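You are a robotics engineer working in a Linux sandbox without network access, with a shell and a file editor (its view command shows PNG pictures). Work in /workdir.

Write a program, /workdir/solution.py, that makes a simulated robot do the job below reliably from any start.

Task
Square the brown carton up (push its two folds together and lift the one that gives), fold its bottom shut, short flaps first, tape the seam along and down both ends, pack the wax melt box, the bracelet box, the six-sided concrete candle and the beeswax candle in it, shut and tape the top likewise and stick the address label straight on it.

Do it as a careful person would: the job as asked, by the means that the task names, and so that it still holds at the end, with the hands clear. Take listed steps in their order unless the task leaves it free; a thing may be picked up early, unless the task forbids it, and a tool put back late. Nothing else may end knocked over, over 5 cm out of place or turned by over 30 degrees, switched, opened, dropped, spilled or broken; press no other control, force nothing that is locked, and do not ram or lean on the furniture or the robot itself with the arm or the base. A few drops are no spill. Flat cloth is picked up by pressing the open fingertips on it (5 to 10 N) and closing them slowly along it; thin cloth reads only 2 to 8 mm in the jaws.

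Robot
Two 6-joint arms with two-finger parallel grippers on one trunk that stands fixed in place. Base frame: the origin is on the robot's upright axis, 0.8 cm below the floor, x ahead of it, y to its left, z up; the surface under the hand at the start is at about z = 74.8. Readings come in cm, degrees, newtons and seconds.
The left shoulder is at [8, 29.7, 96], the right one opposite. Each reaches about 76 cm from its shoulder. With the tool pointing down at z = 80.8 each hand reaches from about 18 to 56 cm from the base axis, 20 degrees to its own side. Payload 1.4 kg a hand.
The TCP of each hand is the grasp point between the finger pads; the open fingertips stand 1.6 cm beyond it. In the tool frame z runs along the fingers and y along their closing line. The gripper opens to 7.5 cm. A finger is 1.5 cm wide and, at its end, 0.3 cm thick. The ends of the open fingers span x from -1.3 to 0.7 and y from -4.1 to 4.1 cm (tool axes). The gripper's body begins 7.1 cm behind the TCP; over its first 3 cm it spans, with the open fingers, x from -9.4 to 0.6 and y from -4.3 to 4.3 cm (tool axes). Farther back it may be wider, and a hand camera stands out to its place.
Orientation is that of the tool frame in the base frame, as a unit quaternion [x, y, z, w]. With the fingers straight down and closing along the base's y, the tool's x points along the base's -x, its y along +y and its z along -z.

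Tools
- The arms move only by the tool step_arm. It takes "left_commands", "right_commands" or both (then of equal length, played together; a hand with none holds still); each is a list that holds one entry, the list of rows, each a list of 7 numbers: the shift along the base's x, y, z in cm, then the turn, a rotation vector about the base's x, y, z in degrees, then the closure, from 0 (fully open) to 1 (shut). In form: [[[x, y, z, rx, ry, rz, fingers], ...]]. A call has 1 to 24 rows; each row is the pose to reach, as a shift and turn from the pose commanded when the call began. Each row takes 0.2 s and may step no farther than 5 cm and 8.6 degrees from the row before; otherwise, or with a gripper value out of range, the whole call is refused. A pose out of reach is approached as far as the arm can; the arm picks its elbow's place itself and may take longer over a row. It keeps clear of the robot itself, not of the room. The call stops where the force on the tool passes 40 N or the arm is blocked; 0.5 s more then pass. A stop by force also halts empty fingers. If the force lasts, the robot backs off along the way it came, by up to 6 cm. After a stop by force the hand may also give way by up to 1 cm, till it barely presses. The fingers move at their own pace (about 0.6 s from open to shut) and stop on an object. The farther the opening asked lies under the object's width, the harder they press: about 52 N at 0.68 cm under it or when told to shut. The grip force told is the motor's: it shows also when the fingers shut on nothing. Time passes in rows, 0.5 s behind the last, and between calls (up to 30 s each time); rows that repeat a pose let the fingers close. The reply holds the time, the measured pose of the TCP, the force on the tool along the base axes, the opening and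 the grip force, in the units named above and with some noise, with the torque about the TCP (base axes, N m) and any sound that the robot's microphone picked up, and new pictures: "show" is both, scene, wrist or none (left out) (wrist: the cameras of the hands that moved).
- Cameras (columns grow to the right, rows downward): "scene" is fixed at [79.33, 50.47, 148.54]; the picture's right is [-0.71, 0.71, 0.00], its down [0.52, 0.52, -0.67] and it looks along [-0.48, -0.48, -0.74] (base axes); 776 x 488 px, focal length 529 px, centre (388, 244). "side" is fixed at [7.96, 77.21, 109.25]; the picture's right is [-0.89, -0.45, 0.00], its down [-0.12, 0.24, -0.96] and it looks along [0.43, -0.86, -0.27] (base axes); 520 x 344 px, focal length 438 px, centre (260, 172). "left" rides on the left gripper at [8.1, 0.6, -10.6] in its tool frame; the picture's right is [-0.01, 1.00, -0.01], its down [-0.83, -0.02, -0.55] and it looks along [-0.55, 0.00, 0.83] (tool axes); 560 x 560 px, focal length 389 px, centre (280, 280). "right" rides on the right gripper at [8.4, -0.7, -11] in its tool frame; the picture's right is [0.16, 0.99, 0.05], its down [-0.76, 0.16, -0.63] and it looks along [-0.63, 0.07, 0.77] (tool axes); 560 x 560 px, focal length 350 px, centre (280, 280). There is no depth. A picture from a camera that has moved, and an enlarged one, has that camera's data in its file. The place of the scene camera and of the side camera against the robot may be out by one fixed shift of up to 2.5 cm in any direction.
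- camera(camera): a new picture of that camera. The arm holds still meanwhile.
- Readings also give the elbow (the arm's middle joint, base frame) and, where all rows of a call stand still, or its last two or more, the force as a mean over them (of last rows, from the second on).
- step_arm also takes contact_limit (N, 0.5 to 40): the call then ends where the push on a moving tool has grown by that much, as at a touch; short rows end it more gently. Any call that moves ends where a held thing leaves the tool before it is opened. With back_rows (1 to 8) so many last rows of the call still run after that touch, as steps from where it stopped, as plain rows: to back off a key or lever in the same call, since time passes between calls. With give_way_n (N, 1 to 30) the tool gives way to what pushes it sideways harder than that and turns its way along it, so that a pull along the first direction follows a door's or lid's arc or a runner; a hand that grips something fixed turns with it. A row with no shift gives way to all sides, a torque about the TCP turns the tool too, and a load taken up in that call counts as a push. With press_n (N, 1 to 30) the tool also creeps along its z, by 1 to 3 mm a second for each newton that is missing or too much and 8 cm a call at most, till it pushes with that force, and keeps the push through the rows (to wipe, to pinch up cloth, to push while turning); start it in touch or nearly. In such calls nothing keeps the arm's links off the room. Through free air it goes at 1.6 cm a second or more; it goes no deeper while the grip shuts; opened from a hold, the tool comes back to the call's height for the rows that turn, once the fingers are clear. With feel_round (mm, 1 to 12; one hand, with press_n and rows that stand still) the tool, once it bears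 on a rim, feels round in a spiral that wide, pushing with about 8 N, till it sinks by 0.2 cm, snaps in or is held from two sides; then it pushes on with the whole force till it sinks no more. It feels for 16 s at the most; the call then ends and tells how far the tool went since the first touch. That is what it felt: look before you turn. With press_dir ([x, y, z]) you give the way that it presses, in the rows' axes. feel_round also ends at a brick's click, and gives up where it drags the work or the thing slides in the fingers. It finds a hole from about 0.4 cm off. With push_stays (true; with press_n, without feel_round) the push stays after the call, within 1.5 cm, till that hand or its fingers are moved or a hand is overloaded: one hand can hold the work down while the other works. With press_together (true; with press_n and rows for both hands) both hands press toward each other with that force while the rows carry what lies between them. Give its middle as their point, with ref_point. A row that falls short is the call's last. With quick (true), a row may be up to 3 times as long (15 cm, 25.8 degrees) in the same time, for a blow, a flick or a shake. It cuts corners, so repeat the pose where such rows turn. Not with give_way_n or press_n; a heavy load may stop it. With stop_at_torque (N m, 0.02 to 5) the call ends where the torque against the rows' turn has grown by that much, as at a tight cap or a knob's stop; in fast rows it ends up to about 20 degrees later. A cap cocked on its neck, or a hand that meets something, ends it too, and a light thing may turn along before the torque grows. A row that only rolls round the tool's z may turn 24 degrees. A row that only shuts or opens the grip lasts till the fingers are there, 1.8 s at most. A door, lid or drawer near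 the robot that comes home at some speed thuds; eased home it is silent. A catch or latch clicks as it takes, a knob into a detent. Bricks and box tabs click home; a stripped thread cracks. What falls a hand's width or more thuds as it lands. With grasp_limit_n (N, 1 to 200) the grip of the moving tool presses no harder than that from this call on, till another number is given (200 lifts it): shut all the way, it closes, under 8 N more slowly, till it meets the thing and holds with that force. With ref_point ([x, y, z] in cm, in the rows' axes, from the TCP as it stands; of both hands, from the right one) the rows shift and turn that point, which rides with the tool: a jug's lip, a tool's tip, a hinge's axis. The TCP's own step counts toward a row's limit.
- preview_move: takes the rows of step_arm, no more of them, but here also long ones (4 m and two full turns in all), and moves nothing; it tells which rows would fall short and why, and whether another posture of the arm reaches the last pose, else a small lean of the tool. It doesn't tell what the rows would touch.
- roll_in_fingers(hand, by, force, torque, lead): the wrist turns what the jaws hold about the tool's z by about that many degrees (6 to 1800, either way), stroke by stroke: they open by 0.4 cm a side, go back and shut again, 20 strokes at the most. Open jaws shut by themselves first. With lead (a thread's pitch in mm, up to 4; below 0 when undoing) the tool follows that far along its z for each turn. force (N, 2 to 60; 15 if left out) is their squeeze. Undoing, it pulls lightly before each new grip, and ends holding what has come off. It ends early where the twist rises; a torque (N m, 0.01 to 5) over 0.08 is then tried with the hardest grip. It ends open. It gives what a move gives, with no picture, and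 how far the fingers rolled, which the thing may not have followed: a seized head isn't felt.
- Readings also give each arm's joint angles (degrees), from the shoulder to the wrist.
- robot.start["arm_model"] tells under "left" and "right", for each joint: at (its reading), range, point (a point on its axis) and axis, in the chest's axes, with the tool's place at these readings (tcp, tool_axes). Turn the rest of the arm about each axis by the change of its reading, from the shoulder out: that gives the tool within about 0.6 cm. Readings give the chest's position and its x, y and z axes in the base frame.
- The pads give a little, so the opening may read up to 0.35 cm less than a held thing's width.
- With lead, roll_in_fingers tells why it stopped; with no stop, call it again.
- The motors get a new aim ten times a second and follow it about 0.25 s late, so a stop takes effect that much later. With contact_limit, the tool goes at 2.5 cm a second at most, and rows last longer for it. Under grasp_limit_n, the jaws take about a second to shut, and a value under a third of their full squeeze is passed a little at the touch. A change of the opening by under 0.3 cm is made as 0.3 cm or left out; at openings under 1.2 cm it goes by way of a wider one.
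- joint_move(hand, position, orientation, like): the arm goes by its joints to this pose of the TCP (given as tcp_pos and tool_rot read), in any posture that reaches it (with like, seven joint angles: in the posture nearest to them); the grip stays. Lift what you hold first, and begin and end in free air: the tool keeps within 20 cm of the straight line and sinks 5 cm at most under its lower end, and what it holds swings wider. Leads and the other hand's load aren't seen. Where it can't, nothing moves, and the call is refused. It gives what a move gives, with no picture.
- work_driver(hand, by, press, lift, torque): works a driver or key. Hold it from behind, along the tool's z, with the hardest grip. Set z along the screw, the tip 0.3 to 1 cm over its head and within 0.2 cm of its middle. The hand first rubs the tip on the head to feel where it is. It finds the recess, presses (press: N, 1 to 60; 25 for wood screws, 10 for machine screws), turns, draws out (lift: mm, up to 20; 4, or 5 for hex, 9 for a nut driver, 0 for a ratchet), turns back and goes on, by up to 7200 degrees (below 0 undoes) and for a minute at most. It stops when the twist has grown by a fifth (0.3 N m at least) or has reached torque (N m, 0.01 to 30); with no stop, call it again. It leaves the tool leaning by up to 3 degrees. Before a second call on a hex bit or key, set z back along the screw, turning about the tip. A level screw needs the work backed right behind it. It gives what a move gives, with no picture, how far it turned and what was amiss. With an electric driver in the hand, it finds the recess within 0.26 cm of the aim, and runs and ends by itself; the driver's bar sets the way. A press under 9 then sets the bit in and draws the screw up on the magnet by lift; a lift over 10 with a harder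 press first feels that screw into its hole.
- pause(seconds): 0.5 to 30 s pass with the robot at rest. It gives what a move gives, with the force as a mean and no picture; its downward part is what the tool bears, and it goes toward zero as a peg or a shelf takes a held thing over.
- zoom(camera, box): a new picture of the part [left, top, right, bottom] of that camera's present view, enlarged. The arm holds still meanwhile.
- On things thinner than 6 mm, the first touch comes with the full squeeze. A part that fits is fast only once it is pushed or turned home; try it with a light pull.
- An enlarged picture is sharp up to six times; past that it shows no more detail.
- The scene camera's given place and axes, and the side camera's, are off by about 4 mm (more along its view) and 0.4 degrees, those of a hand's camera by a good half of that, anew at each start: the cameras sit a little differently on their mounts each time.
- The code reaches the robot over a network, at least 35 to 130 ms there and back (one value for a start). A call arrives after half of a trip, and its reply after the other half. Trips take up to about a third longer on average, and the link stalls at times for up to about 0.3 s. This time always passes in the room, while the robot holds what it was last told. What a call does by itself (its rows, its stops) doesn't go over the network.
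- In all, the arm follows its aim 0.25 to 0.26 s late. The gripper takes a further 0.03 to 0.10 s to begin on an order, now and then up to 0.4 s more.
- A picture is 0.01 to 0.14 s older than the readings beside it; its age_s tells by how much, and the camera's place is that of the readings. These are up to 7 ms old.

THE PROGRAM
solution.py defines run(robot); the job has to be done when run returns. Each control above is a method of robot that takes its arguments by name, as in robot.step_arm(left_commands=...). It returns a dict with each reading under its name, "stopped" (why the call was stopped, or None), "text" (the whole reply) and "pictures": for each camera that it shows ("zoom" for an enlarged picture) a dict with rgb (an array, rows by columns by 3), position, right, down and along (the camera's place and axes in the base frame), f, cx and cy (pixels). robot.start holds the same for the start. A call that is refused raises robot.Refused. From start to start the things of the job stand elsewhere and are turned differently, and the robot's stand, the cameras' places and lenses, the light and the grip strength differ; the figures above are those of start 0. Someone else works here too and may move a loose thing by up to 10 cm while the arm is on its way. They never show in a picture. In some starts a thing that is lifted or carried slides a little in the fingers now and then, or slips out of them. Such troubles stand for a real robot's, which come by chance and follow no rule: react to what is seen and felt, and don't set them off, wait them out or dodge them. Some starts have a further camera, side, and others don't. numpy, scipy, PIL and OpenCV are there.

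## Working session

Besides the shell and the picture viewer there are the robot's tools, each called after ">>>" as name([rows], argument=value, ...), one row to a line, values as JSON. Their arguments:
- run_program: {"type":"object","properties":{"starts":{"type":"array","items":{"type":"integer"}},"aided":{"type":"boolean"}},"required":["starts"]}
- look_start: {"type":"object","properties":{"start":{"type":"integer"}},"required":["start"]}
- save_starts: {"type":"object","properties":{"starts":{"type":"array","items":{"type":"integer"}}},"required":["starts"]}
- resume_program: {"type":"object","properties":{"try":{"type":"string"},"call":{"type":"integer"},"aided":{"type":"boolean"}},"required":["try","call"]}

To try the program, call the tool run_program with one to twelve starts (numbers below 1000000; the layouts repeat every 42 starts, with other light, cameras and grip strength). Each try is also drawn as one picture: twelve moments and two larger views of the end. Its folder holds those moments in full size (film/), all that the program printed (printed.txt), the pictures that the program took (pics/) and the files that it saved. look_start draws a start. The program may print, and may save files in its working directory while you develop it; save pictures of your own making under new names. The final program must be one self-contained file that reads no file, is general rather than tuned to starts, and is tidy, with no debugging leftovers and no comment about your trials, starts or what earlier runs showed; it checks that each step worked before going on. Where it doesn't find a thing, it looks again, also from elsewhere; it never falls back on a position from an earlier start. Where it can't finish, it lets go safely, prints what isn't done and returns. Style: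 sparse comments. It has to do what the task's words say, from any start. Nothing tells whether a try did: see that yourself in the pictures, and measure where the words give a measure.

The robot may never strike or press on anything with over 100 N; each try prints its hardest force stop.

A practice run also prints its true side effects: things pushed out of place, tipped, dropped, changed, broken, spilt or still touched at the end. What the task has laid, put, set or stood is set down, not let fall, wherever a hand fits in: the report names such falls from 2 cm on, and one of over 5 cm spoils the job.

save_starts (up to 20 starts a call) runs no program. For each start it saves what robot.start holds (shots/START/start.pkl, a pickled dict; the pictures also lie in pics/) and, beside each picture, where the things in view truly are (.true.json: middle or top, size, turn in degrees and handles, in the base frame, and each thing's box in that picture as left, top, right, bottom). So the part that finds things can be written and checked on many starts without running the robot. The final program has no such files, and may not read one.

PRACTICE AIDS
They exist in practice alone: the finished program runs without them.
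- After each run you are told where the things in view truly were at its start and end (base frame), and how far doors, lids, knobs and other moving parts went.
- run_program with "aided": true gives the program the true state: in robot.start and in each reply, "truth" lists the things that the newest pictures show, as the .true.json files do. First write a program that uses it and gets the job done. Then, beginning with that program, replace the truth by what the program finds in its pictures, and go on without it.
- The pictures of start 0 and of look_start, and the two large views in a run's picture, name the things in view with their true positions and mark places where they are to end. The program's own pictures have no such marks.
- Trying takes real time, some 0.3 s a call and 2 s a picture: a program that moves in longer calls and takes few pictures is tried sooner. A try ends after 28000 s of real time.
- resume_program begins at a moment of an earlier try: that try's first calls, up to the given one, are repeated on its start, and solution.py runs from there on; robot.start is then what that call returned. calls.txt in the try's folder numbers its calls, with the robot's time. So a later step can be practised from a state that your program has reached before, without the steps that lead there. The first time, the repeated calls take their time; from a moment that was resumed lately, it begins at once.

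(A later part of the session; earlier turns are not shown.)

```bash
cd /workdir && cat src/f_goods.py
```

```text
# ---------------------------------------------------------------- handling

PAD = vec(-.3, 0, 1)
HOPELESS = 14
Aim = namedtuple('Aim', 'point R grip force by', defaults=(None, ZERO, TIP))


def closure(opening):
    return float(np.clip(1 - opening / 7.5, 0, 1))


def seen_from_base(site, aim):
    """An aim that is given at a site (x, y, z and yaw), or at many sites."""
    S = spin(site[..., 3])
    return aim._replace(point=site[..., :3] + dot(S, aim.point[..., None, :]), R=S @ aim.R, force=S @ aim.force)


def postures(arm, sites, aims):
    aims = [seen_from_base(sites, aim) for aim in aims]
    return np.stack([arm.joints(aim.point, aim.R, aim.by) for aim in aims], -2)


def above(aim, height, back=0.):
    return aim._replace(point=aim.point + height * Z - back * aim.R[..., 2], force=ZERO)


def grasp_on(item, tilt, roll, cant=0., along=0.):
    cant, along = (vec(value)[..., None] * toward(roll) for value in (cant, along))
    return Aim(item.hold + along, turn(cant) @ leaning(tilt, roll, roll), by=PAD)


def one_of(aims, index):
    return aims._replace(point=aims.point[index], R=aims.R[index])


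def rolled(grasp, angle):
    return grasp._replace(point=grasp.point @ turn(-angle * X), R=turn(angle * X) @ grasp.R)


def dots(shape):
    """Points round the solids' ends."""
    return np.vstack([np.linspace(solid, np.roll(solid, 1, 1), 5).reshape(-1, 3) for solid in shape])


class Handler(Bench):
    """Picks things up and sets them down."""

    def orders(self, arm, site, aims):
        orders = [arm.to(*seen_from_base(site, aim)) for aim in aims]
        self.rig.make_way(arm, orders)
        return orders

    def go(self, arm, site, aim, pace=1.):
        self.rig.travel(arm, *self.orders(arm, site, [aim]), pace)

    def play(self, site, paths, speed=1., **options):
        self.rig.move({arm: self.orders(arm, site, aims) for arm, aims in paths.items()}, speed, **options)

    def settle(self, arm, site, aim, tolerance=.2):
        """Makes up for the arm's lag, and returns the site as it then has to be ordered."""
        wanted, site = seen_from_base(site, aim).point, site[:4].copy()
        for _ in range(3):
            lag = wanted - arm.point(aim.by)
            if norm(lag) < tolerance:
                break
            site[:3] += .8 * np.clip(lag, -1, 1)
            self.play(site, {arm: [aim]})
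        return site

    def short_of(self, arm, site, aim):
        return (arm.point(aim.by) - seen_from_base(site, aim).point)[2]

    def take(self, arm, thing, widths, force, weight=0.):
        opened = arm.order.grip
        self.rig.grip(arm, 1, force)
        if not widths[0] < arm.width < widths[1]:
            self.rig.grip(arm, opened)
            raise Failed(f'the {thing.name} is not in the fingers')
        arm.carry(thing.shape, weight)
        thing.held = arm

    def release(self, thing, site, opening):
        arm, thing.held, thing.upset = thing.held, None, False
        thing.x[:4] = site[:4]
        arm.let_go()
        self.rig.grip(arm, closure(opening))

    def arm_for(self, item):
        return self.left if item.side > 0 else self.right

    def still_there(self, item, view):
        before = item.x
        return self.recognise(item, [view]) and norm((item.x - before)[:2]) < 1

    def pick(self, item, plan):
        """Lifts the item by the grasp that the plan returns first; the plan returns nothing if it has moved things."""
        arm, planned = self.arm_for(item), None
        for _ in range(8):
            views = self.find(arm, item)
            hidden = planned is not None and norm(item.x[:2] - planned[:2]) < .7
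            chosen, planned = plan(), item.x
            if chosen is None:
                planned = None
                continue
            grasp = chosen[0]
            self.go(arm, item.x, above(grasp, 5.5)._replace(grip=closure(max(item.span + 2, 5))))
            views.append(self.rig.view(arm))
            if not (hidden or self.still_there(item, views[-1])):
                continue
            self.recognise(item, views)
            site = item.x
            self.play(site, {arm: [above(grasp, 3.5), grasp]}, contact_limit=22)
            log('down', self.short_of(arm, site, grasp))
            if self.short_of(arm, site, grasp) < .8 and (hidden or self.still_there(item, self.rig.view(arm))):
                item.x, item.grasp = site, grasp
                self.take(arm, item, item.span + vec(-.7, .6), item.squeeze, item.weight)
            self.play(site, {arm: [above(grasp, 6)]}, 1.5)
            if item.held:
                return chosen
        raise Failed(f'the {item.name} could not be picked up')

    def in_hand(self, item, grasp):
        """The grasp as the hand's camera shows it, since things slide in the fingers."""
        arm = item.held
        views = [self.rig.view(arm)] + ([self.rig.scene(arm.point(), 20)] if item is self.gun else [])
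        R = arm.pose()[1] @ grasp.R.T
        origin = arm.point(PAD) - R @ grasp.point
        sliding = frame(Z, grasp.R[:, 1])

        def model(x):
            return placed(item.held_parts, *(R @ part for part in slid(x)))

        def slid(x):
            S = turn(sliding @ x[3:])
            return origin @ R + sliding @ x[:3] + grasp.point - S @ grasp.point, S

        guesses = [vec(0, 0, 0, 0, pitch, 0) for pitch in item.pivots]
        found = best_fit(model, guesses, item.play, views, window=.6, slack=item.slack)
        log('inhand', item.name, round(found.evidence, 2), found.x.round(1), miss(item, np.r_[R @ slid(found.x)[0], 0, 0, 0, item.x[6]]))
        if found.evidence < (.33 if item is self.gun else .4):
            return grasp
        shift, S = slid(found.x)
        return grasp._replace(point=(grasp.point + origin @ R - shift) @ S, R=S.T @ grasp.R)

    def put(self, item, site, grasp):
        arm = item.held
        self.go(arm, site, above(grasp, 5), .7)
        grasp = self.in_hand(item, grasp)
        self.play(site, {arm: [above(grasp, .1)]})
        self.release(item, site, max(item.span + 2, 5))
        self.play(site, {arm: [above(grasp, 5.5)]}, 2)

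    def room_for(self, item, sites, zone):
        """The gap between the item, at each of the sites, and those points of the zone that are low enough."""
        low = zone[zone[:, 2] < self.level + item.height + 1, :2]
        centres = seen_from_base(sites[..., None, :], Aim(item.discs, np.eye(3))).point[..., :2]
        return (KDTree(low).query(centres)[0] - item.discs[:, 2]).min(-1)

    def awkward(self, item, sites):
        """How hard it is to take the item from the sites in the grasp that the work with it needs."""
        roll = np.arange(0, 360, max(item.period, 60))
        flaws = lack(margin(postures(self.arm_for(item), sites, [grasp_on(item, item.tilt, r) for r in roll])), 15)
        return np.minimum(flaws.min(-1), 12) + np.minimum(flaws, 3).mean(-1) / 5

    def card_behind(self, item):
        """The instruction card's room, cut back as far as the item shows it to be free."""
        ahead = toward(self.table[3])
        return placed(self.fixed[1:], max(0, ((corners(item.shape) - self.table[:3]) @ ahead).max() - 41) * ahead, np.eye(3))

    def neighbours(self, item):
        return self.screens(item, self.carton) if self.carton.model is lying_carton else self.screens(item)

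    def grasp_flaws(self, item, sites, grasps, others):
        """How far each grasp lacks reach or room, with the item at each of the sites."""
        arm = self.arm_for(item)
        q = postures(arm, sites[..., None, :], [grasps, above(grasps, 6)])
        return lack(margin(q).min(-1), 10) + lack(self.rig.gap(arm, q, 7, others).min(-1), 1)

    def plan_shift(self, item, sites, price, lying=0):
        """A grasp, the grasp as it sets the item down (upright if it can), and its pose at the best of the sites."""
        arm, others, box = self.arm_for(item), self.neighbours(item), item.period == 180
        centres = seen_from_base(sites[:, None], Aim(item.discs, np.eye(3))).point
        price = (price + 2 * lack(self.room_for(item, sites, dots(others) * (X + Y)), 5)
                 + 4 * lack((self.inset(centres) - item.discs[:, 2]).min(1), 2))
        handy = np.argsort(price + self.rig.random.uniform(0, .8, len(price)))[:400]
        roll, tilt, cant, along = grid(range(0, 360, item.period), range(max(-20, item.tilt - 33), 56, 5),
                                       (-10, 0, 10) if box else [0], (0, -item.length / 4) if box else [0])
        if item.x[5]:
            roll, tilt, cant, along = grid((-90, 90), range(-135, 136, 5), [0], [0])
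            others += self.fixed[:1]
        up = rolled(grasp_on(item, tilt, roll, cant, along), item.x[5])
        cost = ((tilt - item.tilt + lying * sin(roll)) / 50) ** 2 + abs(cant) / 10 - along / 3
        easy = np.argsort(cost + self.grasp_flaws(item, item.x, up, others))[:12]
        k, g = (values.astype(int) for values in grid(handy, easy))
        down = rolled(grasp_on(item, tilt[g], roll[g], 0, along[g]), lying)
        q = np.concatenate([postures(arm, item.x, [up, above(up, 6)])[g], postures(arm, sites[k], [down, above(down, 5.5)])], 1)
        cost = cost[g] + price[k] + norm(q[:, 0] - q[:, 2], axis=1) / 300
        best, flaw = self.rig.choose({arm: q}, cost, 1, opening=7, shape=others + self.card_behind(item))
        log('shift', item.name, sites[k[best]], 'flaw %.1f price %.1f' % (flaw, price[k[best]]), margin(q[best]).round(), tilt[g[best]], cant[g[best]], along[g[best]])
        if flaw > 2.5 and item.x[5] > lying:
            radial = abs(sin(sites[:, 3] - heading(sites[:, :3] - shoulder(1))))
            return self.plan_shift(item, sites + vec(0, 0, item.width / 2, 0), price + 3 * radial, 90)
        if flaw > 2.5 and item is not self.gun and not lying and (self.clear_lane(item) or self.coax(item, up)):
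            return None
        if flaw > HOPELESS:
            raise Failed(f'the {item.name} is out of reach')
        return one_of(up, g[best]), one_of(down, best), np.r_[sites[k[best]], 0, lying, item.x[6]]

    def shift(self, item, sites, price):
        _, item.grasp, item.x = self.pick(item, lambda: self.plan_shift(item, sites, price))
        self.put(item, item.x, item.grasp)

    def set_aside(self, item, zone):
        """Moves the item to a handy place outside the zone."""
        sites = np.stack(grid(range(22, 68, 2), item.side * np.arange(10, 70, 2), [self.level + item.foot], range(0, 360, 15)), -1)
        self.shift(item, sites, 2 * lack(self.room_for(item, sites, zone), 3) + self.awkward(item, sites) / 2)

    def work_zone(self):
        points = np.stack(grid(range(28, 65), range(-20, 19), [self.level]), -1)
        return points[norm(points - self.on_table(46, -1), 3, axis=1) < 18]

    def restage(self, good, *zones):
        good.restaged = True
        self.set_aside(good, np.vstack([self.work_zone(), dots(self.carton.shape) * (X + Y), *zones]))

    def clear_lane(self, good):
        """Moves one of the goods that lie beside this one or between it and the arm, if there is any."""
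        inward = unit(shoulder(1) - good.x[:3])
        lane = np.vstack([(dots(good.shape) + step * inward) * (X + Y) for step in (0, 4, 8)])
        for other in self.goods:
            if other is not good and other.packed is None and not other.restaged and self.room_for(other, other.x, lane) < 1.5:
                self.restage(other, lane)
                return True
        return False

    def coax(self, good, grasps):
        """Draws a good with a fingertip to where one of the grasps does better, if there is such a way."""
        arm, others, box = self.left, self.neighbours(good), good.period == 180
        way, offset = grid(range(90, 450, np.clip(good.period, 30, 90)), (-.3, 0, .3) if box else [0])
        size = vec(good.length if box else good.width, good.width, 0)
        touch = (toward(way) / 2 + offset[:, None] * toward(way + 90)) * size + 1.3 * Z
        after = good.x[:4] + np.c_[-3.5 * toward(way + good.x[3]), 10 * dot(touch, toward(way + 90))]
        flaws = np.sqrt(self.grasp_flaws(good, np.vstack([good.x[:4], after]), grasps, others).min(1))
        gain = flaws[0] - flaws[1:] - lack(self.room_for(good, after, dots(others)) + 1, 1.5) - lack(self.inset(after[:, :3]), 3)
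        k, out, tilt, direction, roll = grid(range(len(way)), (1.2, 3.2), (0, 15, 30, 40, 50, 58),
                                             range(-60, 61, 20), range(-112, 113, 28))
        k, direction = k.astype(int), direction + heading(good.x[:3] - shoulder(1)) - good.x[3]
        R, outward = leaning(tilt, direction, direction + roll), toward(way[k])
        aims = [Aim(touch[k] + outward * vec(far)[..., None] + up * Z, R, 1)
                for far, up in ((out, good.height + .7), (out, 0), (-2.5, 0), (-1.5, good.height + 2))]
        cost = (tilt / 60) ** 2 + (roll / 120) ** 2 - out / 2 - 2 * gain[k]
        best, flaw = self.rig.choose({arm: postures(arm, good.x, aims)}, cost, 1, opening=0,
                                     shape=others + self.fixed[:1] + self.card_behind(good))
        log('coax', flaw, way[k[best]], offset[k[best]], out[best], tilt[best], direction[best] + good.x[3], roll[best], 'gain', gain[k[best]].round(1), flaws[0].round(1))
        if flaw > 5 or gain[k[best]] < 0:
            return False
        aims = [one_of(aim, best) for aim in aims]
        self.go(arm, good.x, aims[0])
        self.play(good.x, {arm: aims[1:]}, .7)
        return True
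```

```bash
cd /workdir && cat src/i_pack.py src/y_run.py
```

```text
# ---------------------------------------------------------------- packing and labelling

FLOOR = 2 * BOARD
SPREAD_FLAP = ((12, 0, 5.5), (0, 0, 5.5), (-20, 2, 5.5), (-45, 4, 5.3), (-70, 5, 5), (-95, 6, 4.5), (-110, 7, 4.3))
LABEL_SPOT = vec(-1, -3.1, 0)
LABEL_IN_JAWS = .01


def canted(good, grasp, rotvec):
    """The grasp as it sets the good down on one edge, which keeps the wrist off the long flaps."""
    S = turn(rotvec)
    return grasp._replace(point=dot(S, grasp.point[..., None, :]) + good.width / 2 * sin(norm(rotvec, axis=-1))[..., None] * Z,
                          R=S @ grasp.R)


def pinch_label(azimuth, dip, flip):
    """Level jaws on the free end of the label, at the corner that they come from."""
    z = toward(azimuth) * cos(dip)[..., None] - np.multiply.outer(sin(dip), Z)
    point = -5.6 * X - np.multiply.outer(np.clip(azimuth / 13, -2.6, 2.6), Y)
    return Aim(point, frame(z, np.multiply.outer(flip, Z)), by=ZERO)


def lay_label(azimuth, flip, top, height):
    """The label's far end comes to the carton first, and both its sides are level."""
    level = pinch_label(azimuth, 0 * azimuth, flip)
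    return level._replace(point=level.point + LABEL_SPOT + np.multiply.outer(top + height, Z),
                          R=turn(np.multiply.outer(6.5 * height, Y)) @ level.R)


def press_label(top, R, x, z, down=0.):
    return Aim(LABEL_SPOT + vec(x, 0, top + z), R, 1, -down * Z)


class Packer(Taper):
    def packing_site(self):
        sites = self.sites(range(36, 52), range(-4, 13), range(40, 86, 5))
        aims = {arm: [push_short_flap(arm.side, TALL, *stage) for stage in ((-110, 0, 4.3, -1), (-85, 0, 9.5), (100, 0, 4.3))]
                for arm in self.rig.arms}
        aims[self.right] += [pinch_right_flap(TALL), above(pinch_right_flap(TALL), 5)]
        aims[self.left] += [Aim(vec(5 * end, 0, z), leaning(-12, 90 + 90 * end, 90 + 90 * end)) for end in (-1, 1) for z in (2, 19)]
        cost = norm((sites - vec(44, 2, self.level, 45)) / vec(10, 10, 1, 30), axis=1)
        flared = seen_from_base(sites[:, None], Aim(FOOTPRINT * (1.7, 1, 0), np.eye(3))).point
        cost += sum(lack(norm(flared - good.x[:3], axis=-1).min(1), 7) for good in self.goods) / 3
        return self.choose_site(sites, cost, FOOTPRINT, aims)

    def open_top(self):
        """Bends the short flaps outward, which leaves room for the hand."""
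        carton, arms = self.carton, self.rig.arms
        self.watch(*arms)
        self.carry(self.packing_site())

        def both(*stages):
            return {arm: [push_short_flap(arm.side, TALL, *stage, -1) for stage in stages] for arm in arms}

        for _ in range(3):
            for arm, (aim,) in both((9, 0, 10)).items():
                self.go(arm, carton.x, aim)
            self.play(carton.x, both(*SPREAD_FLAP), .7)
            self.rig.wait(6)
            self.play(carton.x, both((-80, 0, 4.5), (-40, 0, 6), (-20, 0, 10)), 1.5)
            carton.x[[NEAR_FLAP, FAR_FLAP]] = -60
            self.watch(*arms)
            if carton.x[[NEAR_FLAP, FAR_FLAP]].max() < -45:
                return
        raise Failed('the top flaps do not stay open')

    def slot(self, good):
        """The boxes go on each other at the far end, the concrete candle to the near end, the tall one between."""
        lower, upper, concrete, _ = self.goods
        furthest = LONG / 2 - .7 - good.length / 2
        if good is lower:
            return vec(furthest, -.5, FLOOR)
        if good is upper:
            return vec(min(furthest, lower.packed[0]), lower.packed[1], FLOOR + lower.height)
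        if good is concrete:
            return vec(-furthest, -1.8, FLOOR)
        return vec((concrete.packed[0] + lower.packed[0]) / 2 - 1.3, 1.5, FLOOR)

    def plan_packing(self, good):
        """A grasp, the grasp once the good is lifted, the cant to set it down with, and its slot."""
        arm, box, tall = self.left, good.period == 180, good.height > good.length
        if good.x[5]:
            return self.restage(good)
        tilts, alongs = grid(range(-25, 16, 5), np.linspace(0, .33, 4) * good.length if box else [0])
        rolls, cants = grid(range(0, 360, good.period), (0, -10, 10) if box else [0])
        up = grasp_on(good, *np.broadcast_arrays(tilts[:, None], rolls, cants, alongs[:, None]))
        picks = self.grasp_flaws(good, good.x, up, self.screens(good)) + abs(cants) / 20
        g, way, x, y, lean = grid(range(len(tilts)), np.add.outer((0, 180), [0] if box else (0, -10, 10)),
                                  np.linspace(-.9, .9, 7) if tall else (0, -.3), (0, -.5, .5, -1, 1),
                                  [0] if tall else (0, -6, 6, -11, 11))
        g = g.astype(int)
        k, ideal = picks.argmin(1)[g], self.slot(good)
        slots = np.c_[ideal + np.c_[x * np.sign(ideal[0]), y, 0 * x], way - rolls[k]]
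        leans = lean[:, None] * toward(rolls[k])
        down = canted(good, grasp_on(good, tilts[g], rolls[k], 0, alongs[g]), leans)
        sites = self.carton.site_of(slots)
        q = postures(arm, sites, [above(down, height) for height in (0, 4, 8, 12)])
        cost = picks.min(1)[g] + abs(y) / 4 + alongs[g] / 10 + abs(tilts[g]) / 100 + abs(lean) / 25
        cost += 2 * lack(self.room_for(good, sites, dots(self.screens(good, self.carton))), 1.8) if tall else abs(x)
        best, flaw = self.rig.choose({arm: q}, cost, 1.3, opening=good.width + .6, shape=self.screens(good), alone=True)
        g, k = g[best], k[best]
        log('pack', good.name, slots[best], 'flaw %.1f pick %.1f' % (flaw, picks[g, k]), margin(q[best]).round(), self.rig.gap(arm, q[best], good.width + .6, self.screens(good), True), tilts[g], alongs[g], cants[k], lean[best], self.room_for(good, sites[best], dots(self.screens(good, self.carton))).round(1))
        if picks[g, k] + flaw > 3 and not good.restaged or picks[g, k] > HOPELESS:
            return self.restage(good)
        return (*(grasp_on(good, tilts[g], rolls[k], cant, alongs[g]) for cant in (cants[k], 0)), leans[best], slots[best])

    def follow_carton(self):
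        for good in self.goods:
            if good.packed is not None:
                good.x[:4] = self.carton.site_of(good.packed)

    def pack_one(self, good):
        carton, arm = self.carton, self.left
        _, grasp, lean, slot = self.pick(good, lambda: self.plan_packing(good))
        for _ in range(3):
            before = carton.x
            self.go(arm, carton.site_of(slot), above(grasp, 12.5 - slot[2]), .7)
            self.watch()
            if norm((carton.x - before)[:2]) < 1:
                break
        grasp = canted(good, self.in_hand(good, grasp), lean)
        found = fit(standing_carton, carton.x, STANDING_SPREAD, [self.rig.view(arm)], .8, slack=.3)
        log('refine', found.evidence, found.x - carton.x, miss(carton, found.x))
        if found.evidence > .35:
            carton.x = found.x
        self.follow_carton()
        self.lower_into_slot(good, grasp, slot)

    def lower_into_slot(self, good, grasp, slot):
        """The low goods are drawn up to the end walls, to leave room for the tall one."""
        carton, arm = self.carton, self.left
        site, hover, low = carton.site_of(slot), above(grasp, 11.5 - slot[2]), above(grasp, .25)
        self.play(site, {arm: [hover]})
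        track = self.settle(arm, site, hover)
        self.play(track, {arm: [low]}, contact_limit=22)
        log('lag', (arm.point(PAD) - seen_from_base(site, low).point) @ spin(carton.x[3]))
        if self.short_of(arm, site, low) > .8:
            self.play(track, {arm: [hover]}, 1.5)
            raise Failed(f'the {good.name} does not get down to its place')
        tuck = np.r_[.5 * np.sign(slot[0]) * toward(carton.x[3]), 0] * (good.height < good.length)
        self.play(track + tuck, {arm: [low]})
        self.release(good, site + tuck, good.width + 1)
        good.packed = carton.slot_of(good.x)
        self.play(track, {arm: [hover]}, 1.5)
        if not self.recognise(good, [self.rig.view(arm), self.rig.look(arm, good.middle, 30, 75)], 3):
            raise Failed(f'the {good.name} is not where it was set down')
        good.packed = carton.slot_of(good.x)
        log('packed', good.packed, slot)

    def pack(self):
        self.rig.stand_by(self.right)
        for good in self.goods:
            if good.packed is None:
                self.pack_one(good)
        self.things = [thing for thing in self.things if thing not in self.goods]

    def fold_top_short_flaps(self):
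        self.watch(*self.rig.arms)
        self.clear_long_flaps()
        if not any(self.bend_short_flaps(angle, 8) > 48 for angle in (100, 106, 110)):
            raise Failed('the short flaps do not stay folded')

    def plan_label(self, top):
        """The grasp on the label, and the aim that lays it."""
        arm, carton = self.right, self.carton
        azimuth, dip, flip, height = grid(range(-50, 61, 5), (8, 12, 16, 22), (1, -1), (1.6, 2.2, 2.8, 3.4))
        grasp, lay = pinch_label(azimuth, dip, flip), lay_label(azimuth, flip, top, height)
        q = np.concatenate([postures(arm, self.feeder.x, [grasp, above(grasp, 0, 4), above(grasp, 8, 3)]),
                            postures(arm, carton.x, [lay, above(lay, 0, 7), above(lay, 6)])], 1)
        gaps = self.rig.gap(arm, q, 1.2, carton.shape, True)
        cost = (abs(azimuth - 25) / 60 + abs(dip - 12) / 12 + abs(height - 2) / 2
                + lack(gaps[:, :3].min(1), 1.5) + lack(gaps[:, 3:].min(1), .7))
        best, flaw = self.rig.choose({arm: q}, cost, 1.5, opening=2, shape=self.obstacles(self.feeder, carton), alone=True)
        log('label', flaw, azimuth[best], dip[best], flip[best], height[best], margin(q[best]).round(), gaps[best])
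        return one_of(grasp, best), one_of(lay, best)

    def plan_pressing(self, top):
        """How the left fingers get at the label while the right ones hold it."""
        tilt, azimuth, roll = grid(range(20, 66, 5), range(-140, -19, 10), range(-60, 61, 20))
        R = leaning(tilt, azimuth, azimuth + roll)
        q = postures(self.left, self.carton.x, [press_label(top, R, x, z) for x, z in ((3, 5), (0, 2), (0, 0))])
        best, flaw = self.rig.choose({self.left: q}, abs(tilt - 35) / 80 + abs(roll) / 120, 1.5, opening=0,
                                     shape=self.obstacles(self.carton))
        log('press', flaw, tilt[best], azimuth[best], roll[best], margin(q[best]).round())
        return partial(press_label, top, R[best])

    def take_label(self, grasp):
        arm, site = self.right, self.feeder.x
        ready = above(grasp, 0, 4)._replace(grip=closure(2 + self.rig.attempt / 2))
        self.go(arm, site, ready)
        track = self.settle(arm, site, ready)
        self.play(track, {arm: [grasp]})
        self.rig.grip(arm, 1, 20)
        if arm.width < LABEL_IN_JAWS:
            self.rig.grip(arm, ready.grip)
            self.play(track, {arm: [ready]})
            raise Failed('the label is not in the fingers')
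        self.play(track, {arm: [above(grasp, 2, 1)]}, .5)
        self.play(track, {arm: [above(grasp, 8, 3)]})
        arm.carry(upright([cuboid(-4, 5.7, -3.8, 3.8, 4, 8)], site))

    def label(self):
        rig, left, right = self.rig, self.left, self.right
        top = rim_height(self.carton.x) + BOARD
        if not len(right.load) or right.width < LABEL_IN_JAWS:
            right.let_go()
            self.find(right, self.feeder)
            grasp, self.laying = self.plan_label(top)
            self.take_label(grasp)
        self.watch(left)
        rig.stand_by(left)
        site, lay = self.carton.x, self.laying
        self.go(right, site, above(lay, 6), .6)
        track = self.settle(right, site, above(lay, 6))
        self.play(track, {right: [lay]}, .6)
        right.let_go()
        press = self.plan_pressing(top)
        self.go(left, site, press(3.4, 5))
        self.play(site, {left: [press(3.4, 0), press(3.4, 0, 9)]}, .7, rest=4)
        away = unit((lay.point - press(3.4, 0).point) * (X + Y))
        self.play(track, {right: [lay._replace(grip=.85)]}, rest=4)
        self.play(track, {right: [lay._replace(point=lay.point + far * away - low * Z) for far, low in ((3.5, .7), (6.5, 0))]}, .6)
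        self.play(site, {left: [press(3.4, 2), press(0, 2), press(0, 0), press(0, 0, 8)]}, .7)
        self.play(site, {left: [press(0, 2), press(-4, 2), press(-4, 0), press(-4, 0, 8), press(-4, 5)]}, .7)
        rig.stand_by(right)
        self.find_label()

    def find_label(self):
        """Where the label lies on the carton."""
        views = self.watch(*self.rig.arms)
        spot = self.carton.site_of(np.r_[LABEL_SPOT + (rim_height(self.carton.x) + BOARD) * Z, 0])
        found = best_fit(label_shape, search(label_shape, spot, 5, range(-24, 25, 8), views), (1, 1, 0, 5), views)
        log('stuck', found.evidence, (found.x[:3] - self.carton.x[:3]) @ spin(spot[3]), found.x[3] - spot[3])
        if found.evidence < SURE:
            raise Failed('the label is not on the carton')
        return found.x

    def smooth_label(self):
        site, arm = self.find_label(), self.left
        self.rig.stand_by(self.right)
        R = self.plan_pressing(site[2] - self.level)(0, 0).R
        spots = [vec(x, y, 0) for y in (1.8, -1.8) for x in np.sign(y) * vec(4.3, 0, -4.3)]
        self.go(arm, site, Aim(spots[0] + 4 * Z, R, 1))
        self.play(site, {arm: [Aim(spot + up * Z, R, 1, -down * Z) for spot in spots
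                               for up, down in ((1.5, 0), (0, 0), (0, 10), (0, 10), (0, 10), (1.5, 0))]})
        self.rig.stand_by(arm)
        if abs(site[3] - self.carton.x[3]) > 6:
            print('The label is not quite straight.')


# ---------------------------------------------------------------- the job

ATTEMPTS = 6


class Job(Packer):
    STEPS = (('survey', 'finding the things'),
             ('make_room', 'making room for the carton'),
             ('square', 'squaring the carton'),
             ('stand', 'standing it bottom up'),
             ('fold_short_flaps', 'folding the short bottom flaps'),
             ('fold_long_flaps', 'folding the long bottom flaps'),
             ('take_gun', 'taking the tape gun'),
             ('tape', 'taping the bottom'),
             ('turn_over', 'turning the carton over'),
             ('open_top', 'opening its top'),
             ('pack', 'packing the goods'),
             ('fold_top_short_flaps', 'folding the short top flaps'),
             ('fold_long_flaps', 'folding the long top flaps'),
             ('take_gun', 'taking the tape gun again'),
             ('tape', 'taping the top'),
             ('label', 'sticking the label on'),
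             ('smooth_label', 'smoothing the label down'),
             ('put_gun_back', 'putting the tape gun back'))

    def withdraw(self, arm):
        p, R = arm.pose()
        back, up, ahead, aside = grid((0, 3, 6), (3, 6, 9, 12), (-3, 0, 3), (-3, 0, 3, 6, 9))
        shifts = np.c_[ahead, aside * arm.side, up] - np.outer(back, R[:, 2])
        q = arm.joints(p + shifts[:, None] * vec(.5, 1)[:, None], R, ZERO)
        cost = norm(shifts - 7 * Z + 3 * R[:, 2], axis=1) / 5 + 4 * lack(self.rig.other(arm).distance(*arm.balls(q)).min(1), 10)
        best, _ = self.rig.choose({arm: q}, cost)
        self.rig.move({arm: [arm.to(p + fraction * shifts[best], R, by=ZERO) for fraction in (0, .5, 1)]}, 1.5)

    def note_slip(self, thing):
        arm, carton = thing.held, self.carton
        carried = arm.point(arm.load.mean(0)) - corners(thing.shape).mean(0)
        self.release(thing, thing.x[:4] + np.r_[carried[:2], 0, 0], 4)
        thing.upset = True
        if thing in self.goods and carton.model is standing_carton and carton.holds(thing.middle):
            thing.packed = carton.slot_of(thing.x)

    def back_off(self, *arms):
        """Frees the hands after a mishap."""
        for thing in self.things:
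            if thing.held and (thing is self.carton or thing.held.width < thing.span - 1):
                self.note_slip(thing)
        for arm in sorted(arms, key=lambda arm: -arm.point()[2]):
            if self.rig.gap(arm, arm.q) < 2.5:
                with suppress(Failed):
                    self.withdraw(arm)
        for thing in self.things:
            if thing.held:
                self.put(thing, thing.x, thing.grasp)

    def recover(self, step):
        if step == 'take_gun':
            return self.back_off(self.right)
        self.back_off(*self.rig.arms)
        if step in ('survey', 'make_room', 'put_gun_back'):
            return
        if self.carton.model is lying_carton:
            self.watch_tube()
        elif self.carton.model is tumbling_carton:
            self.watch_tumbling()
        elif step == 'tape':
            self.prepare_to_tape_again()
        else:
            self.watch(*self.rig.arms)

    def do(self, step):
        for attempt in range(ATTEMPTS):
            self.rig.attempt = min(attempt, 3)
            try:
                if attempt:
                    self.recover(step)
                return getattr(self, step)()
            except self.rig.troubles as trouble:
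                log('!!TROUBLE', trouble)
                if attempt == ATTEMPTS - 1:
                    raise

    def give_up(self):
        for action in (partial(self.back_off, *self.rig.arms), *(partial(self.rig.stand_by, arm) for arm in self.rig.arms)):
            try:
                action()
            except self.rig.troubles as trouble:
                print('The hands may not be clear:', trouble)


def run(robot):
    job = Job(robot)
    for done, (step, _) in enumerate(job.STEPS):
        try:
            job.do(step)
        except job.rig.troubles as trouble:
            job.give_up()
            print(f'Stopped because {trouble}. Not done:', ', '.join(words for _, words in job.STEPS[done:]))
            return
    print('The carton is packed, taped and labelled.')
```

```bash
cd /workdir && cat src/a_geo.py; cat /tmp/b39.py; cat runs/085_start39/printed.txt; sed -n 355,425p runs/085_start39/calls.txt | cut -c1-220
```

```text
"""Sets up, packs, tapes and labels a folding carton with two arms. Units: cm, degrees, N."""
import re
from collections import namedtuple
from contextlib import suppress
from functools import partial

import cv2
import numpy as np
from scipy.optimize import least_squares
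from scipy.sparse.csgraph import shortest_path
from scipy.spatial import KDTree
from scipy.spatial.distance import cdist
from scipy.spatial.transform import Rotation

X, Y, Z = np.eye(3)
ZERO = np.zeros(3)
norm = np.linalg.norm


class Failed(Exception):
    """A step did not work out."""


# ---------------------------------------------------------------- geometry

def vec(*values):
    return np.array(values if len(values) > 1 else values[0], float)


def unit(v):
    return v / norm(v, axis=-1, keepdims=True)


def dot(a, b):
    return (a * b).sum(-1)


def cos(angle):
    return np.cos(np.radians(angle))


def sin(angle):
    return np.sin(np.radians(angle))


def wrap(angle, period=360):
    return (angle + period / 2) % period - period / 2


def toward(angle):
    return np.stack([cos(angle), sin(angle), 0 * cos(angle)], -1)


def heading(v):
    return np.degrees(np.arctan2(v[..., 1], v[..., 0]))


def turn(rotvec):
    return Rotation.from_rotvec(rotvec.reshape(-1, 3), degrees=True).as_matrix().reshape(*rotvec.shape, 3)


def turn_of(R):
    return Rotation.from_matrix(R).as_rotvec(degrees=True)


def spin(angle):
    return turn(np.multiply.outer(angle, Z))


def frame(z, y):
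    z, y = np.broadcast_arrays(unit(z), y)
    y = unit(y - z * dot(y, z)[..., None])
    return np.stack([np.cross(y, z), y, z], -1)


def leaning(tilt, direction, roll):
    """Fingers down, then swung by tilt toward direction; the camera trails the roll heading."""
    return turn(vec(tilt)[..., None] * toward(direction - 90)) @ spin(roll) @ frame(-Z, Y)


def grid(*axes):
    return [values.ravel() for values in np.meshgrid(*map(vec, axes))]


# ---------------------------------------------------------------- arm model

TIP = 1.6 * Z
UPPER_ARM, FOREARM, FOREARM_BEND = 26.4, np.hypot(24.5, 6), np.degrees(np.arctan2(6, 24.5))
JOINT_LOW, JOINT_HIGH = vec(-110, -42, 28, -85, 5, -115), vec(100, 115, 152, 85, 175, 115)
JOINT_STIFFNESS = vec(280, 200, 200, 14, 14, 11) * np.radians(100)


def shoulder(side):
    return vec(6, 30 * side, 96)


def inverse(side, p, R):
    """Joint angles for one or many poses; beyond the arm's reach the elbow's angle goes on falling."""
    x, y, z, _ = np.broadcast_arrays(R[..., 0], R[..., 1], R[..., 2], p)
    wrist = p - 4.4 * x - 16.63 * z - shoulder(side)
    swing = heading(wrist)
    out, across = toward(swing), toward(swing + 90)
    pitch = (np.degrees(np.arctan2(dot(z, out), z[..., 2])) + 45) % 360 - 45
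    up = np.cross(sin(pitch)[..., None] * out + cos(pitch)[..., None] * Z, across)
    reach, rise = dot(wrist, out) - 2 - 7.4 * sin(pitch), wrist[..., 2] - 7.4 * cos(pitch)
    straight = (reach ** 2 + rise ** 2 - UPPER_ARM ** 2 - FOREARM ** 2) / (2 * UPPER_ARM * FOREARM)
    bend = np.degrees(np.arccos(np.clip(straight, -1, 1))) - 30 * np.maximum(straight - 1, 0)
    lift = np.degrees(np.arctan2(reach, rise) - np.arctan2(FOREARM * sin(bend), UPPER_ARM + FOREARM * cos(bend)))
    elbow = bend + FOREARM_BEND
    return np.stack([-side * swing, lift, elbow, pitch - lift - elbow,
                     90 + side * np.degrees(np.arcsin(np.clip(dot(z, across), -1, 1))),
                     -side * np.degrees(np.arctan2(dot(y, up), -dot(x, up)))], -1)


def margin(q):
    """How many degrees the joints stay from their ends."""
    return np.minimum(q - JOINT_LOW, JOINT_HIGH - q).min(-1)


def skeleton(side, q):
    """The TCP, the tool's orientation, and the wrist motor, knuckle, elbow and root of the arm."""
    out, across = toward(-side * q[..., 0]), toward(90 - side * q[..., 0])
    lift, bend, flex, yaw, roll = (q[..., i, None] for i in range(1, 6))
    pitch, yaw, roll = lift + bend + flex, side * (yaw - 90), -side * roll

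    def along(angle):
        return sin(angle) * out + cos(angle) * Z

    root = shoulder(side) + 2 * out
    elbow = root + UPPER_ARM * along(lift)
    knuckle = elbow + FOREARM * along(lift + bend - FOREARM_BEND)
    wrist, up = knuckle + 7.4 * along(pitch), along(pitch - 90)
    z, level = along(pitch) * cos(yaw) + across * sin(yaw), across * cos(yaw) - along(pitch) * sin(yaw)
    x, y = level * sin(roll) - up * cos(roll), level * cos(roll) + up * sin(roll)
    return wrist + 4.4 * x + 16.63 * z, np.stack([x, y, z], -1), (wrist + 4.5 * up, knuckle, elbow, root)


def hand_balls(opening):
    """Spheres (x, y, z, radius) in the tool frame that cover the fingers, body and camera."""
    balls = [(x, side * (opening / 2 + r), z, r)
             for side in (-1, 1)
             for z, back, r in ((1.3, -1.1, .25), (0, -2.1, .5), (-1.5, -3, .75), (-3, -4.4, 1), (-4.6, -7, 1.15))
             for x in np.linspace(back, .6 - r, 2 + int(-back / 2))]
    balls += [(x, y, -6.7, 1.5) for x in (-8.4, -5.9, -3.4, -.9)
              for y in np.linspace(-1, 1, 4) * max(2.7, opening / 2 + 1.2)]
    balls += [(-4.4, 0, z, 2.9) for z in (-10, -13, -16, -19)]
    balls += [(x, 0, -12, .6) for x in (0, 2, 4, 6)] + [(8.5, 0, -11.5, 1.9)]
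    return vec(balls)
exec(open('/workdir/dev/vlib.py').read())
j=job_at('/workdir/runs/086_start39',10); a=j.left
for n in (349,351,352,367,368,384,401,418):
    try: p=json.load(open(f'/workdir/runs/085_start39/pics/{n}_left.json'))
    except: continue
    eye,ax=told_place(p); R=ax@a.mount[1].T; P=eye-R@a.mount[0]
    o=[]
    for dz in (0,2,3,4,5.5):
        q=inverse(1,P-dz*Z,R); c,r=a.balls(q,7.5); g=[clearance(c[k:k+1],r[k:k+1],Rig.BODY) for k in range(len(c)-6)]; k=np.argmin(g)
        e=a.error.copy(); a.error=0*e; c0,_=a.balls(q,7.5); a.error=e
        o.append('%.1f(raw %.1f) b%d %s'%(g[k],clearance(c0[:-6],r[:-6],Rig.BODY),k-len(c),c[k].round(1)))
    print(n,P.round(1),'z',R[:,2].round(2),'x',R[:,0].round(2),'\n   ',' | '.join(o))
print(a.error[:9])
Stopped because row 1 (row 1: the arm would meet the robot's body; short by 0.9 cm and 0.0 degrees). Not done: packing the goods, folding the short top flaps, folding the long top flaps, taking the tape gun again, taping the top, sticking the label on, smoothing the label down, putting the tape gun back
355 770.9 s step_arm
356 771.7 s joint_move
357 774.0 s step_arm
358 774.1 s camera
359 777.7 s step_arm
360 777.8 s camera
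361 778.1 s zoom
362 783.0 s step_arm
363 785.6 s step_arm
364 785.8 s camera
365 786.0 s zoom
366 788.1 s step_arm
367 788.2 s camera
368 790.1 s step_arm
369 790.9 s step_arm
370 791.8 s step_arm
371 792.6 s step_arm
372 795.6 s step_arm
373 796.5 s joint_move
374 798.5 s step_arm
375 798.7 s camera
376 802.3 s step_arm
377 802.4 s camera
378 802.6 s zoom
379 807.3 s step_arm
380 810.5 s step_arm
381 810.7 s camera
382 811.0 s zoom
383 814.4 s step_arm
384 814.5 s camera
385 816.3 s step_arm
386 817.2 s step_arm
387 818.0 s step_arm
388 818.8 s step_arm
389 821.5 s step_arm
390 822.3 s joint_move
391 825.4 s step_arm
392 825.5 s camera
393 829.6 s step_arm
394 829.7 s camera
395 829.9 s zoom
396 835.1 s step_arm
397 837.6 s step_arm
398 837.8 s camera
399 838.1 s zoom
400 840.2 s step_arm
401 840.3 s camera
402 842.1 s step_arm
403 842.9 s step_arm
404 843.8 s step_arm
405 844.6 s step_arm
406 847.3 s step_arm
407 848.1 s joint_move
408 850.6 s step_arm
409 850.7 s camera
410 854.7 s step_arm
411 854.8 s camera
412 855.1 s zoom
413 860.2 s step_arm
414 862.5 s step_arm
415 862.6 s camera
416 862.9 s zoom
417 865.1 s step_arm
418 865.2 s camera
419 867.0 s step_arm
420 867.9 s step_arm
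421 868.7 s step_arm
422 869.6 s step_arm
423 872.2 s step_arm
424 873.0 s joint_move
425 877.0 s step_arm
```

```bash
cd /workdir && ls runs/085_start39/pics | grep json | tail -50 | tr '\n' ' '; python3 /tmp/b39.py
```

```text
317_right.json 318_zoom.json 330_left.json 332_right.json 333_zoom.json 341_left.json 344_right.json 345_zoom.json 348_left.json 349_zoom.json 351_left.json 353_left.json 358_zoom.json 359_left.json 360_left.json 369_left.json 371_left.json 373_left.json 374_zoom.json 376_left.json 384_left.json 386_right.json 387_zoom.json 391_left.json 392_zoom.json 394_left.json 402_left.json 404_right.json 405_zoom.json 408_left.json 409_zoom.json 411_left.json 420_left.json 422_right.json 423_zoom.json 426_left.json 427_zoom.json 429_left.json 437_left.json 439_right.json 440_zoom.json 443_left.json 444_zoom.json 446_left.json 455_left.json 457_right.json 458_zoom.json 461_left.json 462_zoom.json 464_left.json 351 [40.4 41.7 81.8] z [-0.03  0.02 -1.  ] x [ 0.39 -0.92 -0.03] 
    4.0(raw 4.0) b-73 [43.7 44.3 80.5] | 4.0(raw 4.0) b-73 [43.8 44.3 78.5] | 4.0(raw 4.0) b-73 [43.8 44.3 77.5] | 4.0(raw 4.0) b-73 [43.8 44.3 76.5] | 4.0(raw 4.0) b-73 [43.8 44.3 75. ]
384 [36.6 23.1 97.4] z [ 0.34 -0.36 -0.87] x [ 0.43  0.88 -0.19] 
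    4.0(raw 4.0) b-73 [33.3 22.7 94.9] | 4.0(raw 4.0) b-73 [33.3 22.7 92.9] | 4.0(raw 4.0) b-73 [33.3 22.7 91.9] | 4.0(raw 4.0) b-73 [33.3 22.7 90.9] | 4.0(raw 4.0) b-73 [33.3 22.7 89.4]
[-0.07  0.11 -0.03 -0.79 -1.19 -0.84 -0.3   0.24 -0.02]
```

```bash
cd /workdir && sed -i 's/for n in (349.*/for n in (376,394,411,429,446,464):/' /tmp/b39.py && python3 /tmp/b39.py; cat src/c_models.py; sed -n 1,80p src/b_vis.py
```

```text
376 [21.4 38.6 82.3] z [-0.18 -0.1  -0.98] x [-0.26  0.96 -0.05] 
    0.3(raw 0.3) b-57 [17.8 37.5 87.6] | 0.4(raw 0.3) b-57 [17.8 37.5 85.6] | 0.4(raw 0.3) b-57 [17.8 37.5 84.6] | 0.4(raw 0.3) b-57 [17.8 37.5 83.6] | 0.4(raw 0.3) b-57 [17.8 37.5 82.1]
394 [21.2 37.7 82.1] z [-0.16 -0.19 -0.97] x [-0.29  0.95 -0.14] 
    0.1(raw 0.0) b-57 [17.5 36.9 87.4] | 0.1(raw 0.0) b-27 [17.9 37.  87.5] | 0.1(raw 0.0) b-27 [17.9 37.  86.5] | 0.1(raw 0.0) b-27 [17.9 37.  85.5] | 0.1(raw 0.0) b-27 [17.9 37.  84. ]
411 [21.4 37.6 82.2] z [-0.15 -0.19 -0.97] x [-0.28  0.95 -0.14] 
    0.2(raw 0.2) b-57 [17.7 36.9 87.5] | 0.2(raw 0.2) b-27 [18.  37.  87.6] | 0.2(raw 0.2) b-27 [18.  37.  86.6] | 0.2(raw 0.2) b-27 [18.  37.  85.6] | 0.2(raw 0.2) b-27 [18.  37.  84.1]
429 [21.3 38.3 82.3] z [-0.18 -0.1  -0.98] x [-0.28  0.96 -0.05] 
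    0.2(raw 0.2) b-57 [17.7 37.1 87.6] | 0.3(raw 0.2) b-57 [17.7 37.1 85.6] | 0.3(raw 0.2) b-57 [17.7 37.1 84.6] | 0.3(raw 0.2) b-57 [17.7 37.1 83.6] | 0.3(raw 0.2) b-57 [17.7 37.1 82.1]
446 [21.5 37.4 82.2] z [-0.16 -0.18 -0.97] x [-0.27  0.95 -0.14] 
    0.3(raw 0.2) b-57 [17.8 36.7 87.5] | 0.3(raw 0.2) b-27 [18.1 36.8 87.6] | 0.3(raw 0.2) b-27 [18.1 36.8 86.6] | 0.3(raw 0.2) b-27 [18.1 36.8 85.6] | 0.3(raw 0.2) b-27 [18.1 36.8 84.1]
464 [21.3 38.4 82.2] z [-0.18 -0.1  -0.98] x [-0.26  0.96 -0.05] 
    0.3(raw 0.2) b-57 [17.7 37.3 87.5] | 0.3(raw 0.2) b-57 [17.7 37.3 85.5] | 0.3(raw 0.2) b-57 [17.7 37.3 84.5] | 0.3(raw 0.2) b-57 [17.7 37.3 83.5] | 0.3(raw 0.2) b-57 [17.7 37.3 82. ]
[-0.07  0.11 -0.03 -0.79 -1.19 -0.84 -0.3   0.24 -0.02]


# ---------------------------------------------------------------- the things

LONG, SHORT, TALL, FLAP, BOARD = 21., 15., 10.6, 7.5, .35
FLAT = 2.1
TABLE_DEPTH, TABLE_WIDTH = 69.5, 119.5
ROLLER, ROLLER_RADIUS = vec(14.15, -5.05, 0), 1.2


def carton_panels(corner, upper, lower):
    """The carton about its middle; flap angles go round from the +y wall, counter-clockwise."""
    skew = toward(corner) * SHORT / 2
    ring = vec(LONG / 2 * X + skew, -LONG / 2 * X + skew, -LONG / 2 * X - skew, LONG / 2 * X - skew)
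    shape = []
    for k in range(4):
        start, run = ring[k], ring[(k + 1) % 4] - ring[k]
        along = unit(run)
        inward = np.cross(Z, along)
        rim = TALL / 2 - BOARD * (k % 2)
        shape.append(block(start - rim * Z, run, 2 * rim * Z, -BOARD * inward))
        for up, angle in ((Z, upper[k]), (-Z, lower[k])):
            out, normal = up * cos(angle) + inward * sin(angle), up * sin(angle) - inward * cos(angle)
            shape.append(block(start + rim * up + .25 * along, run - .5 * along, FLAP * out, BOARD * normal))
    return shape


def upright(shape, x):
    """Every model starts with the parameters x, y, z and yaw."""
    return placed(shape, x[:3], spin(x[3]))


def attitude(x):
    return Rotation.from_euler('ZYX', x[3:6], degrees=True).as_matrix()


def rigid(parts, x):
    """Goes on with pitch, roll and scale."""
    return placed(parts, x[:3], attitude(x) * x[6])


def lying_carton(x):
    """By the wall that it lies on, heading from the left fold to the right one, and its corner angle."""
    middle = BOARD * Z + SHORT / 2 * vec(cos(x[4]), 0, sin(x[4]))
    return upright(placed(carton_panels(x[4], [0] * 4, [0] * 4), middle, turn(90 * X)), x)


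def rim_height(x):
    return TALL + FLAP * cos(x[9]) + BOARD * sin(x[9])


def standing_carton(x):
    """Goes on with the corner angle, the four upper flaps and the lower ones."""
    return upright(carton_panels(x[4], x[5:9], [x[9]] * 4), x[:4] + vec(0, 0, rim_height(x) - TALL / 2, 0))


def tumbled(points, pitch):
    """Points about the middle of the walls, when the carton has rolled by the pitch from standing bottom up."""
    return points @ turn(-pitch * Y) + np.interp(abs(pitch), (0, 90, 180), (TALL / 2 + FLAP, LONG / 2 + BOARD, TALL / 2 + BOARD)) * Z


def tumbling_carton(x):
    return upright([tumbled(solid, x[4]) for solid in carton_panels(90, [90] * 4, [0] * 4)], x)


def label_shape(x):
    return upright([cuboid(-5.7, 5.7, -3.8, 3.8, -.03, 0), cuboid(4.25, 5.7, -3.8, 3.8, 0, .01)], x)


def feeder_shape(x):
    return upright([cuboid(-2.4, 8.3, -5.87, 5.87, -7.4, -.25)], x) + label_shape(x)


def table_shape(x):
    return upright([cuboid(0, TABLE_DEPTH, -TABLE_WIDTH / 2, TABLE_WIDTH / 2, -.05, 0)], x)


def furniture_shape(x):
    """The table, and the room that the instruction card at its back may take."""
    return upright([cuboid(0, TABLE_DEPTH, -TABLE_WIDTH / 2, TABLE_WIDTH / 2, -20, 0),
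                    prism(vec([45, -40, 0], [68, -40, 0], [68, -40, 29], [58, -40, 29]), 80 * Y)], x)


def box_parts(length, width, height):
    a, b = length / 2, width / 2
    return [cuboid(-a, a, -b, b, 0, height), cuboid(-.88 * a, .88 * a, -.82 * b, .82 * b, height, height + .01)]


def hex_parts(length, width, height):
    return [column(0, 0, length / 2, 0, height, 6), column(0, 0, .415 * width, height, height + .01, 6)]


def pillar_parts(_, width, height):
    return [column(0, 0, width / 2, 0, height, 16)]


GUN_PARTS = [column(3.7, .87, 5.36, -2.45, 2.35, 24), column(3.7, .87, 3.68, 2.4, 2.45, 20),
             column(3.7, .87, 1.5, 2.7, 2.75, 10), column(*ROLLER[:2], ROLLER_RADIUS, -2.4, 2.5, 10),
             cuboid(-15.1, -2.3, -2.9, -.92, -1.58, 1.25)]
SIDE_PLATE = prism(vec((-3.55, 2.1, -2.9), (-3.55, -3.4, -2.9), (15.45, -4.9, -2.9), (6.85, 2.1, -2.9)), .2 * Z)
HANDLE_END = prism(vec([vec(-14.87, -1.9 + .55 * np.sign(cos(a)), 1.05 * np.sign(sin(a))) + .45 * vec(0, cos(a), sin(a))
                        for a in np.add.outer(range(0, 360, 90), (1, 45, 89)).flat]), -.09 * X)


# ---------------------------------------------------------------- shapes
# A shape is a list of convex prisms, each given as its two rings of corners.

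def prism(ring, rise):
    return np.stack([ring, ring + rise])


def block(corner, a, b, c):
    return prism(vec(corner, corner + a, corner + a + b, corner + b), c)


def cuboid(x0, x1, y0, y1, z0, z1):
    return block(vec(x0, y0, z0), (x1 - x0) * X, (y1 - y0) * Y, (z1 - z0) * Z)


def column(x, y, radius, z0, z1, sides=20):
    return prism(vec(x, y, z0) + radius * toward(np.arange(sides) * 360 / sides), (z1 - z0) * Z)


def placed(shape, origin, R):
    return [solid @ R.T + origin for solid in shape]


def planes(solid):
    """Outward normals and offsets of the side faces, then of both ends."""
    low, high = solid
    sides = np.roll(low, -1, 0) - low
    end = np.cross(sides[0], sides[1])
    normals = unit(np.vstack([np.cross(sides, high - low), end, end]))
    anchors = np.vstack([low, low[0], high[0]])
    normals *= np.sign(dot(normals, anchors - solid.mean((0, 1))))[:, None]
    return normals, dot(normals, anchors)


def hidden(points, eye, shape):
    rays = eye - points
    covered = np.zeros(len(points), bool)
    for solid in shape:
        normals, offsets = planes(solid)
        rate = rays @ normals.T + 1e-12
        t = (offsets - .02 - points @ normals.T) / rate
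        covered |= np.where(rate < 0, t, 0).max(1) < np.where(rate > 0, t, 1).min(1)
    return covered


def clearance(centres, radii, shape, most=4.):
    """The gap between each set of spheres and a shape, as far as it is under the most."""
    gaps = np.full(centres.shape[:-1], most + 9)
    for solid in shape:
        low, high = solid.min((0, 1)), solid.max((0, 1))
        near = (abs(centres - (low + high) / 2) - (high - low) / 2).max(-1) < radii + most
        if near.any():
            normals, offsets = planes(solid)
            beyond = centres[near] @ normals.T - offsets
            side, end = beyond[:, :-2].max(1), beyond[:, -2:].max(1)
            gaps[near] = np.minimum(gaps[near], np.where(np.minimum(side, end) > 0, np.hypot(side, end), beyond.max(1)))
    return np.minimum((gaps - radii).min(-1), most)


def corners(shape):
    return np.vstack([solid.reshape(-1, 3) for solid in shape])


def outline(shape, eye, spacing, screens=()):
    """Samples on the edges seen from the eye, as corner, corner and fraction between them."""
    pairs, base = [], 0
    for solid in shape:
        n = solid.shape[1]
        normals, offsets = planes(solid)
        seen = normals @ eye > offsets
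        sides, before = seen[:n], np.roll(seen[:n], 1)
        k = base + np.arange(n)
        ring = np.c_[k, np.roll(k, -1)]
        pairs.append(ring[sides | seen[n + 1]] + n)
        if norm(solid[1, 0] - solid[0, 0]) > .1:
            pairs += [ring[sides | seen[n]], np.c_[k, k + n][sides ^ before if n > 8 else sides | before]]
        base += 2 * n
    i, j = np.vstack(pairs).T
```

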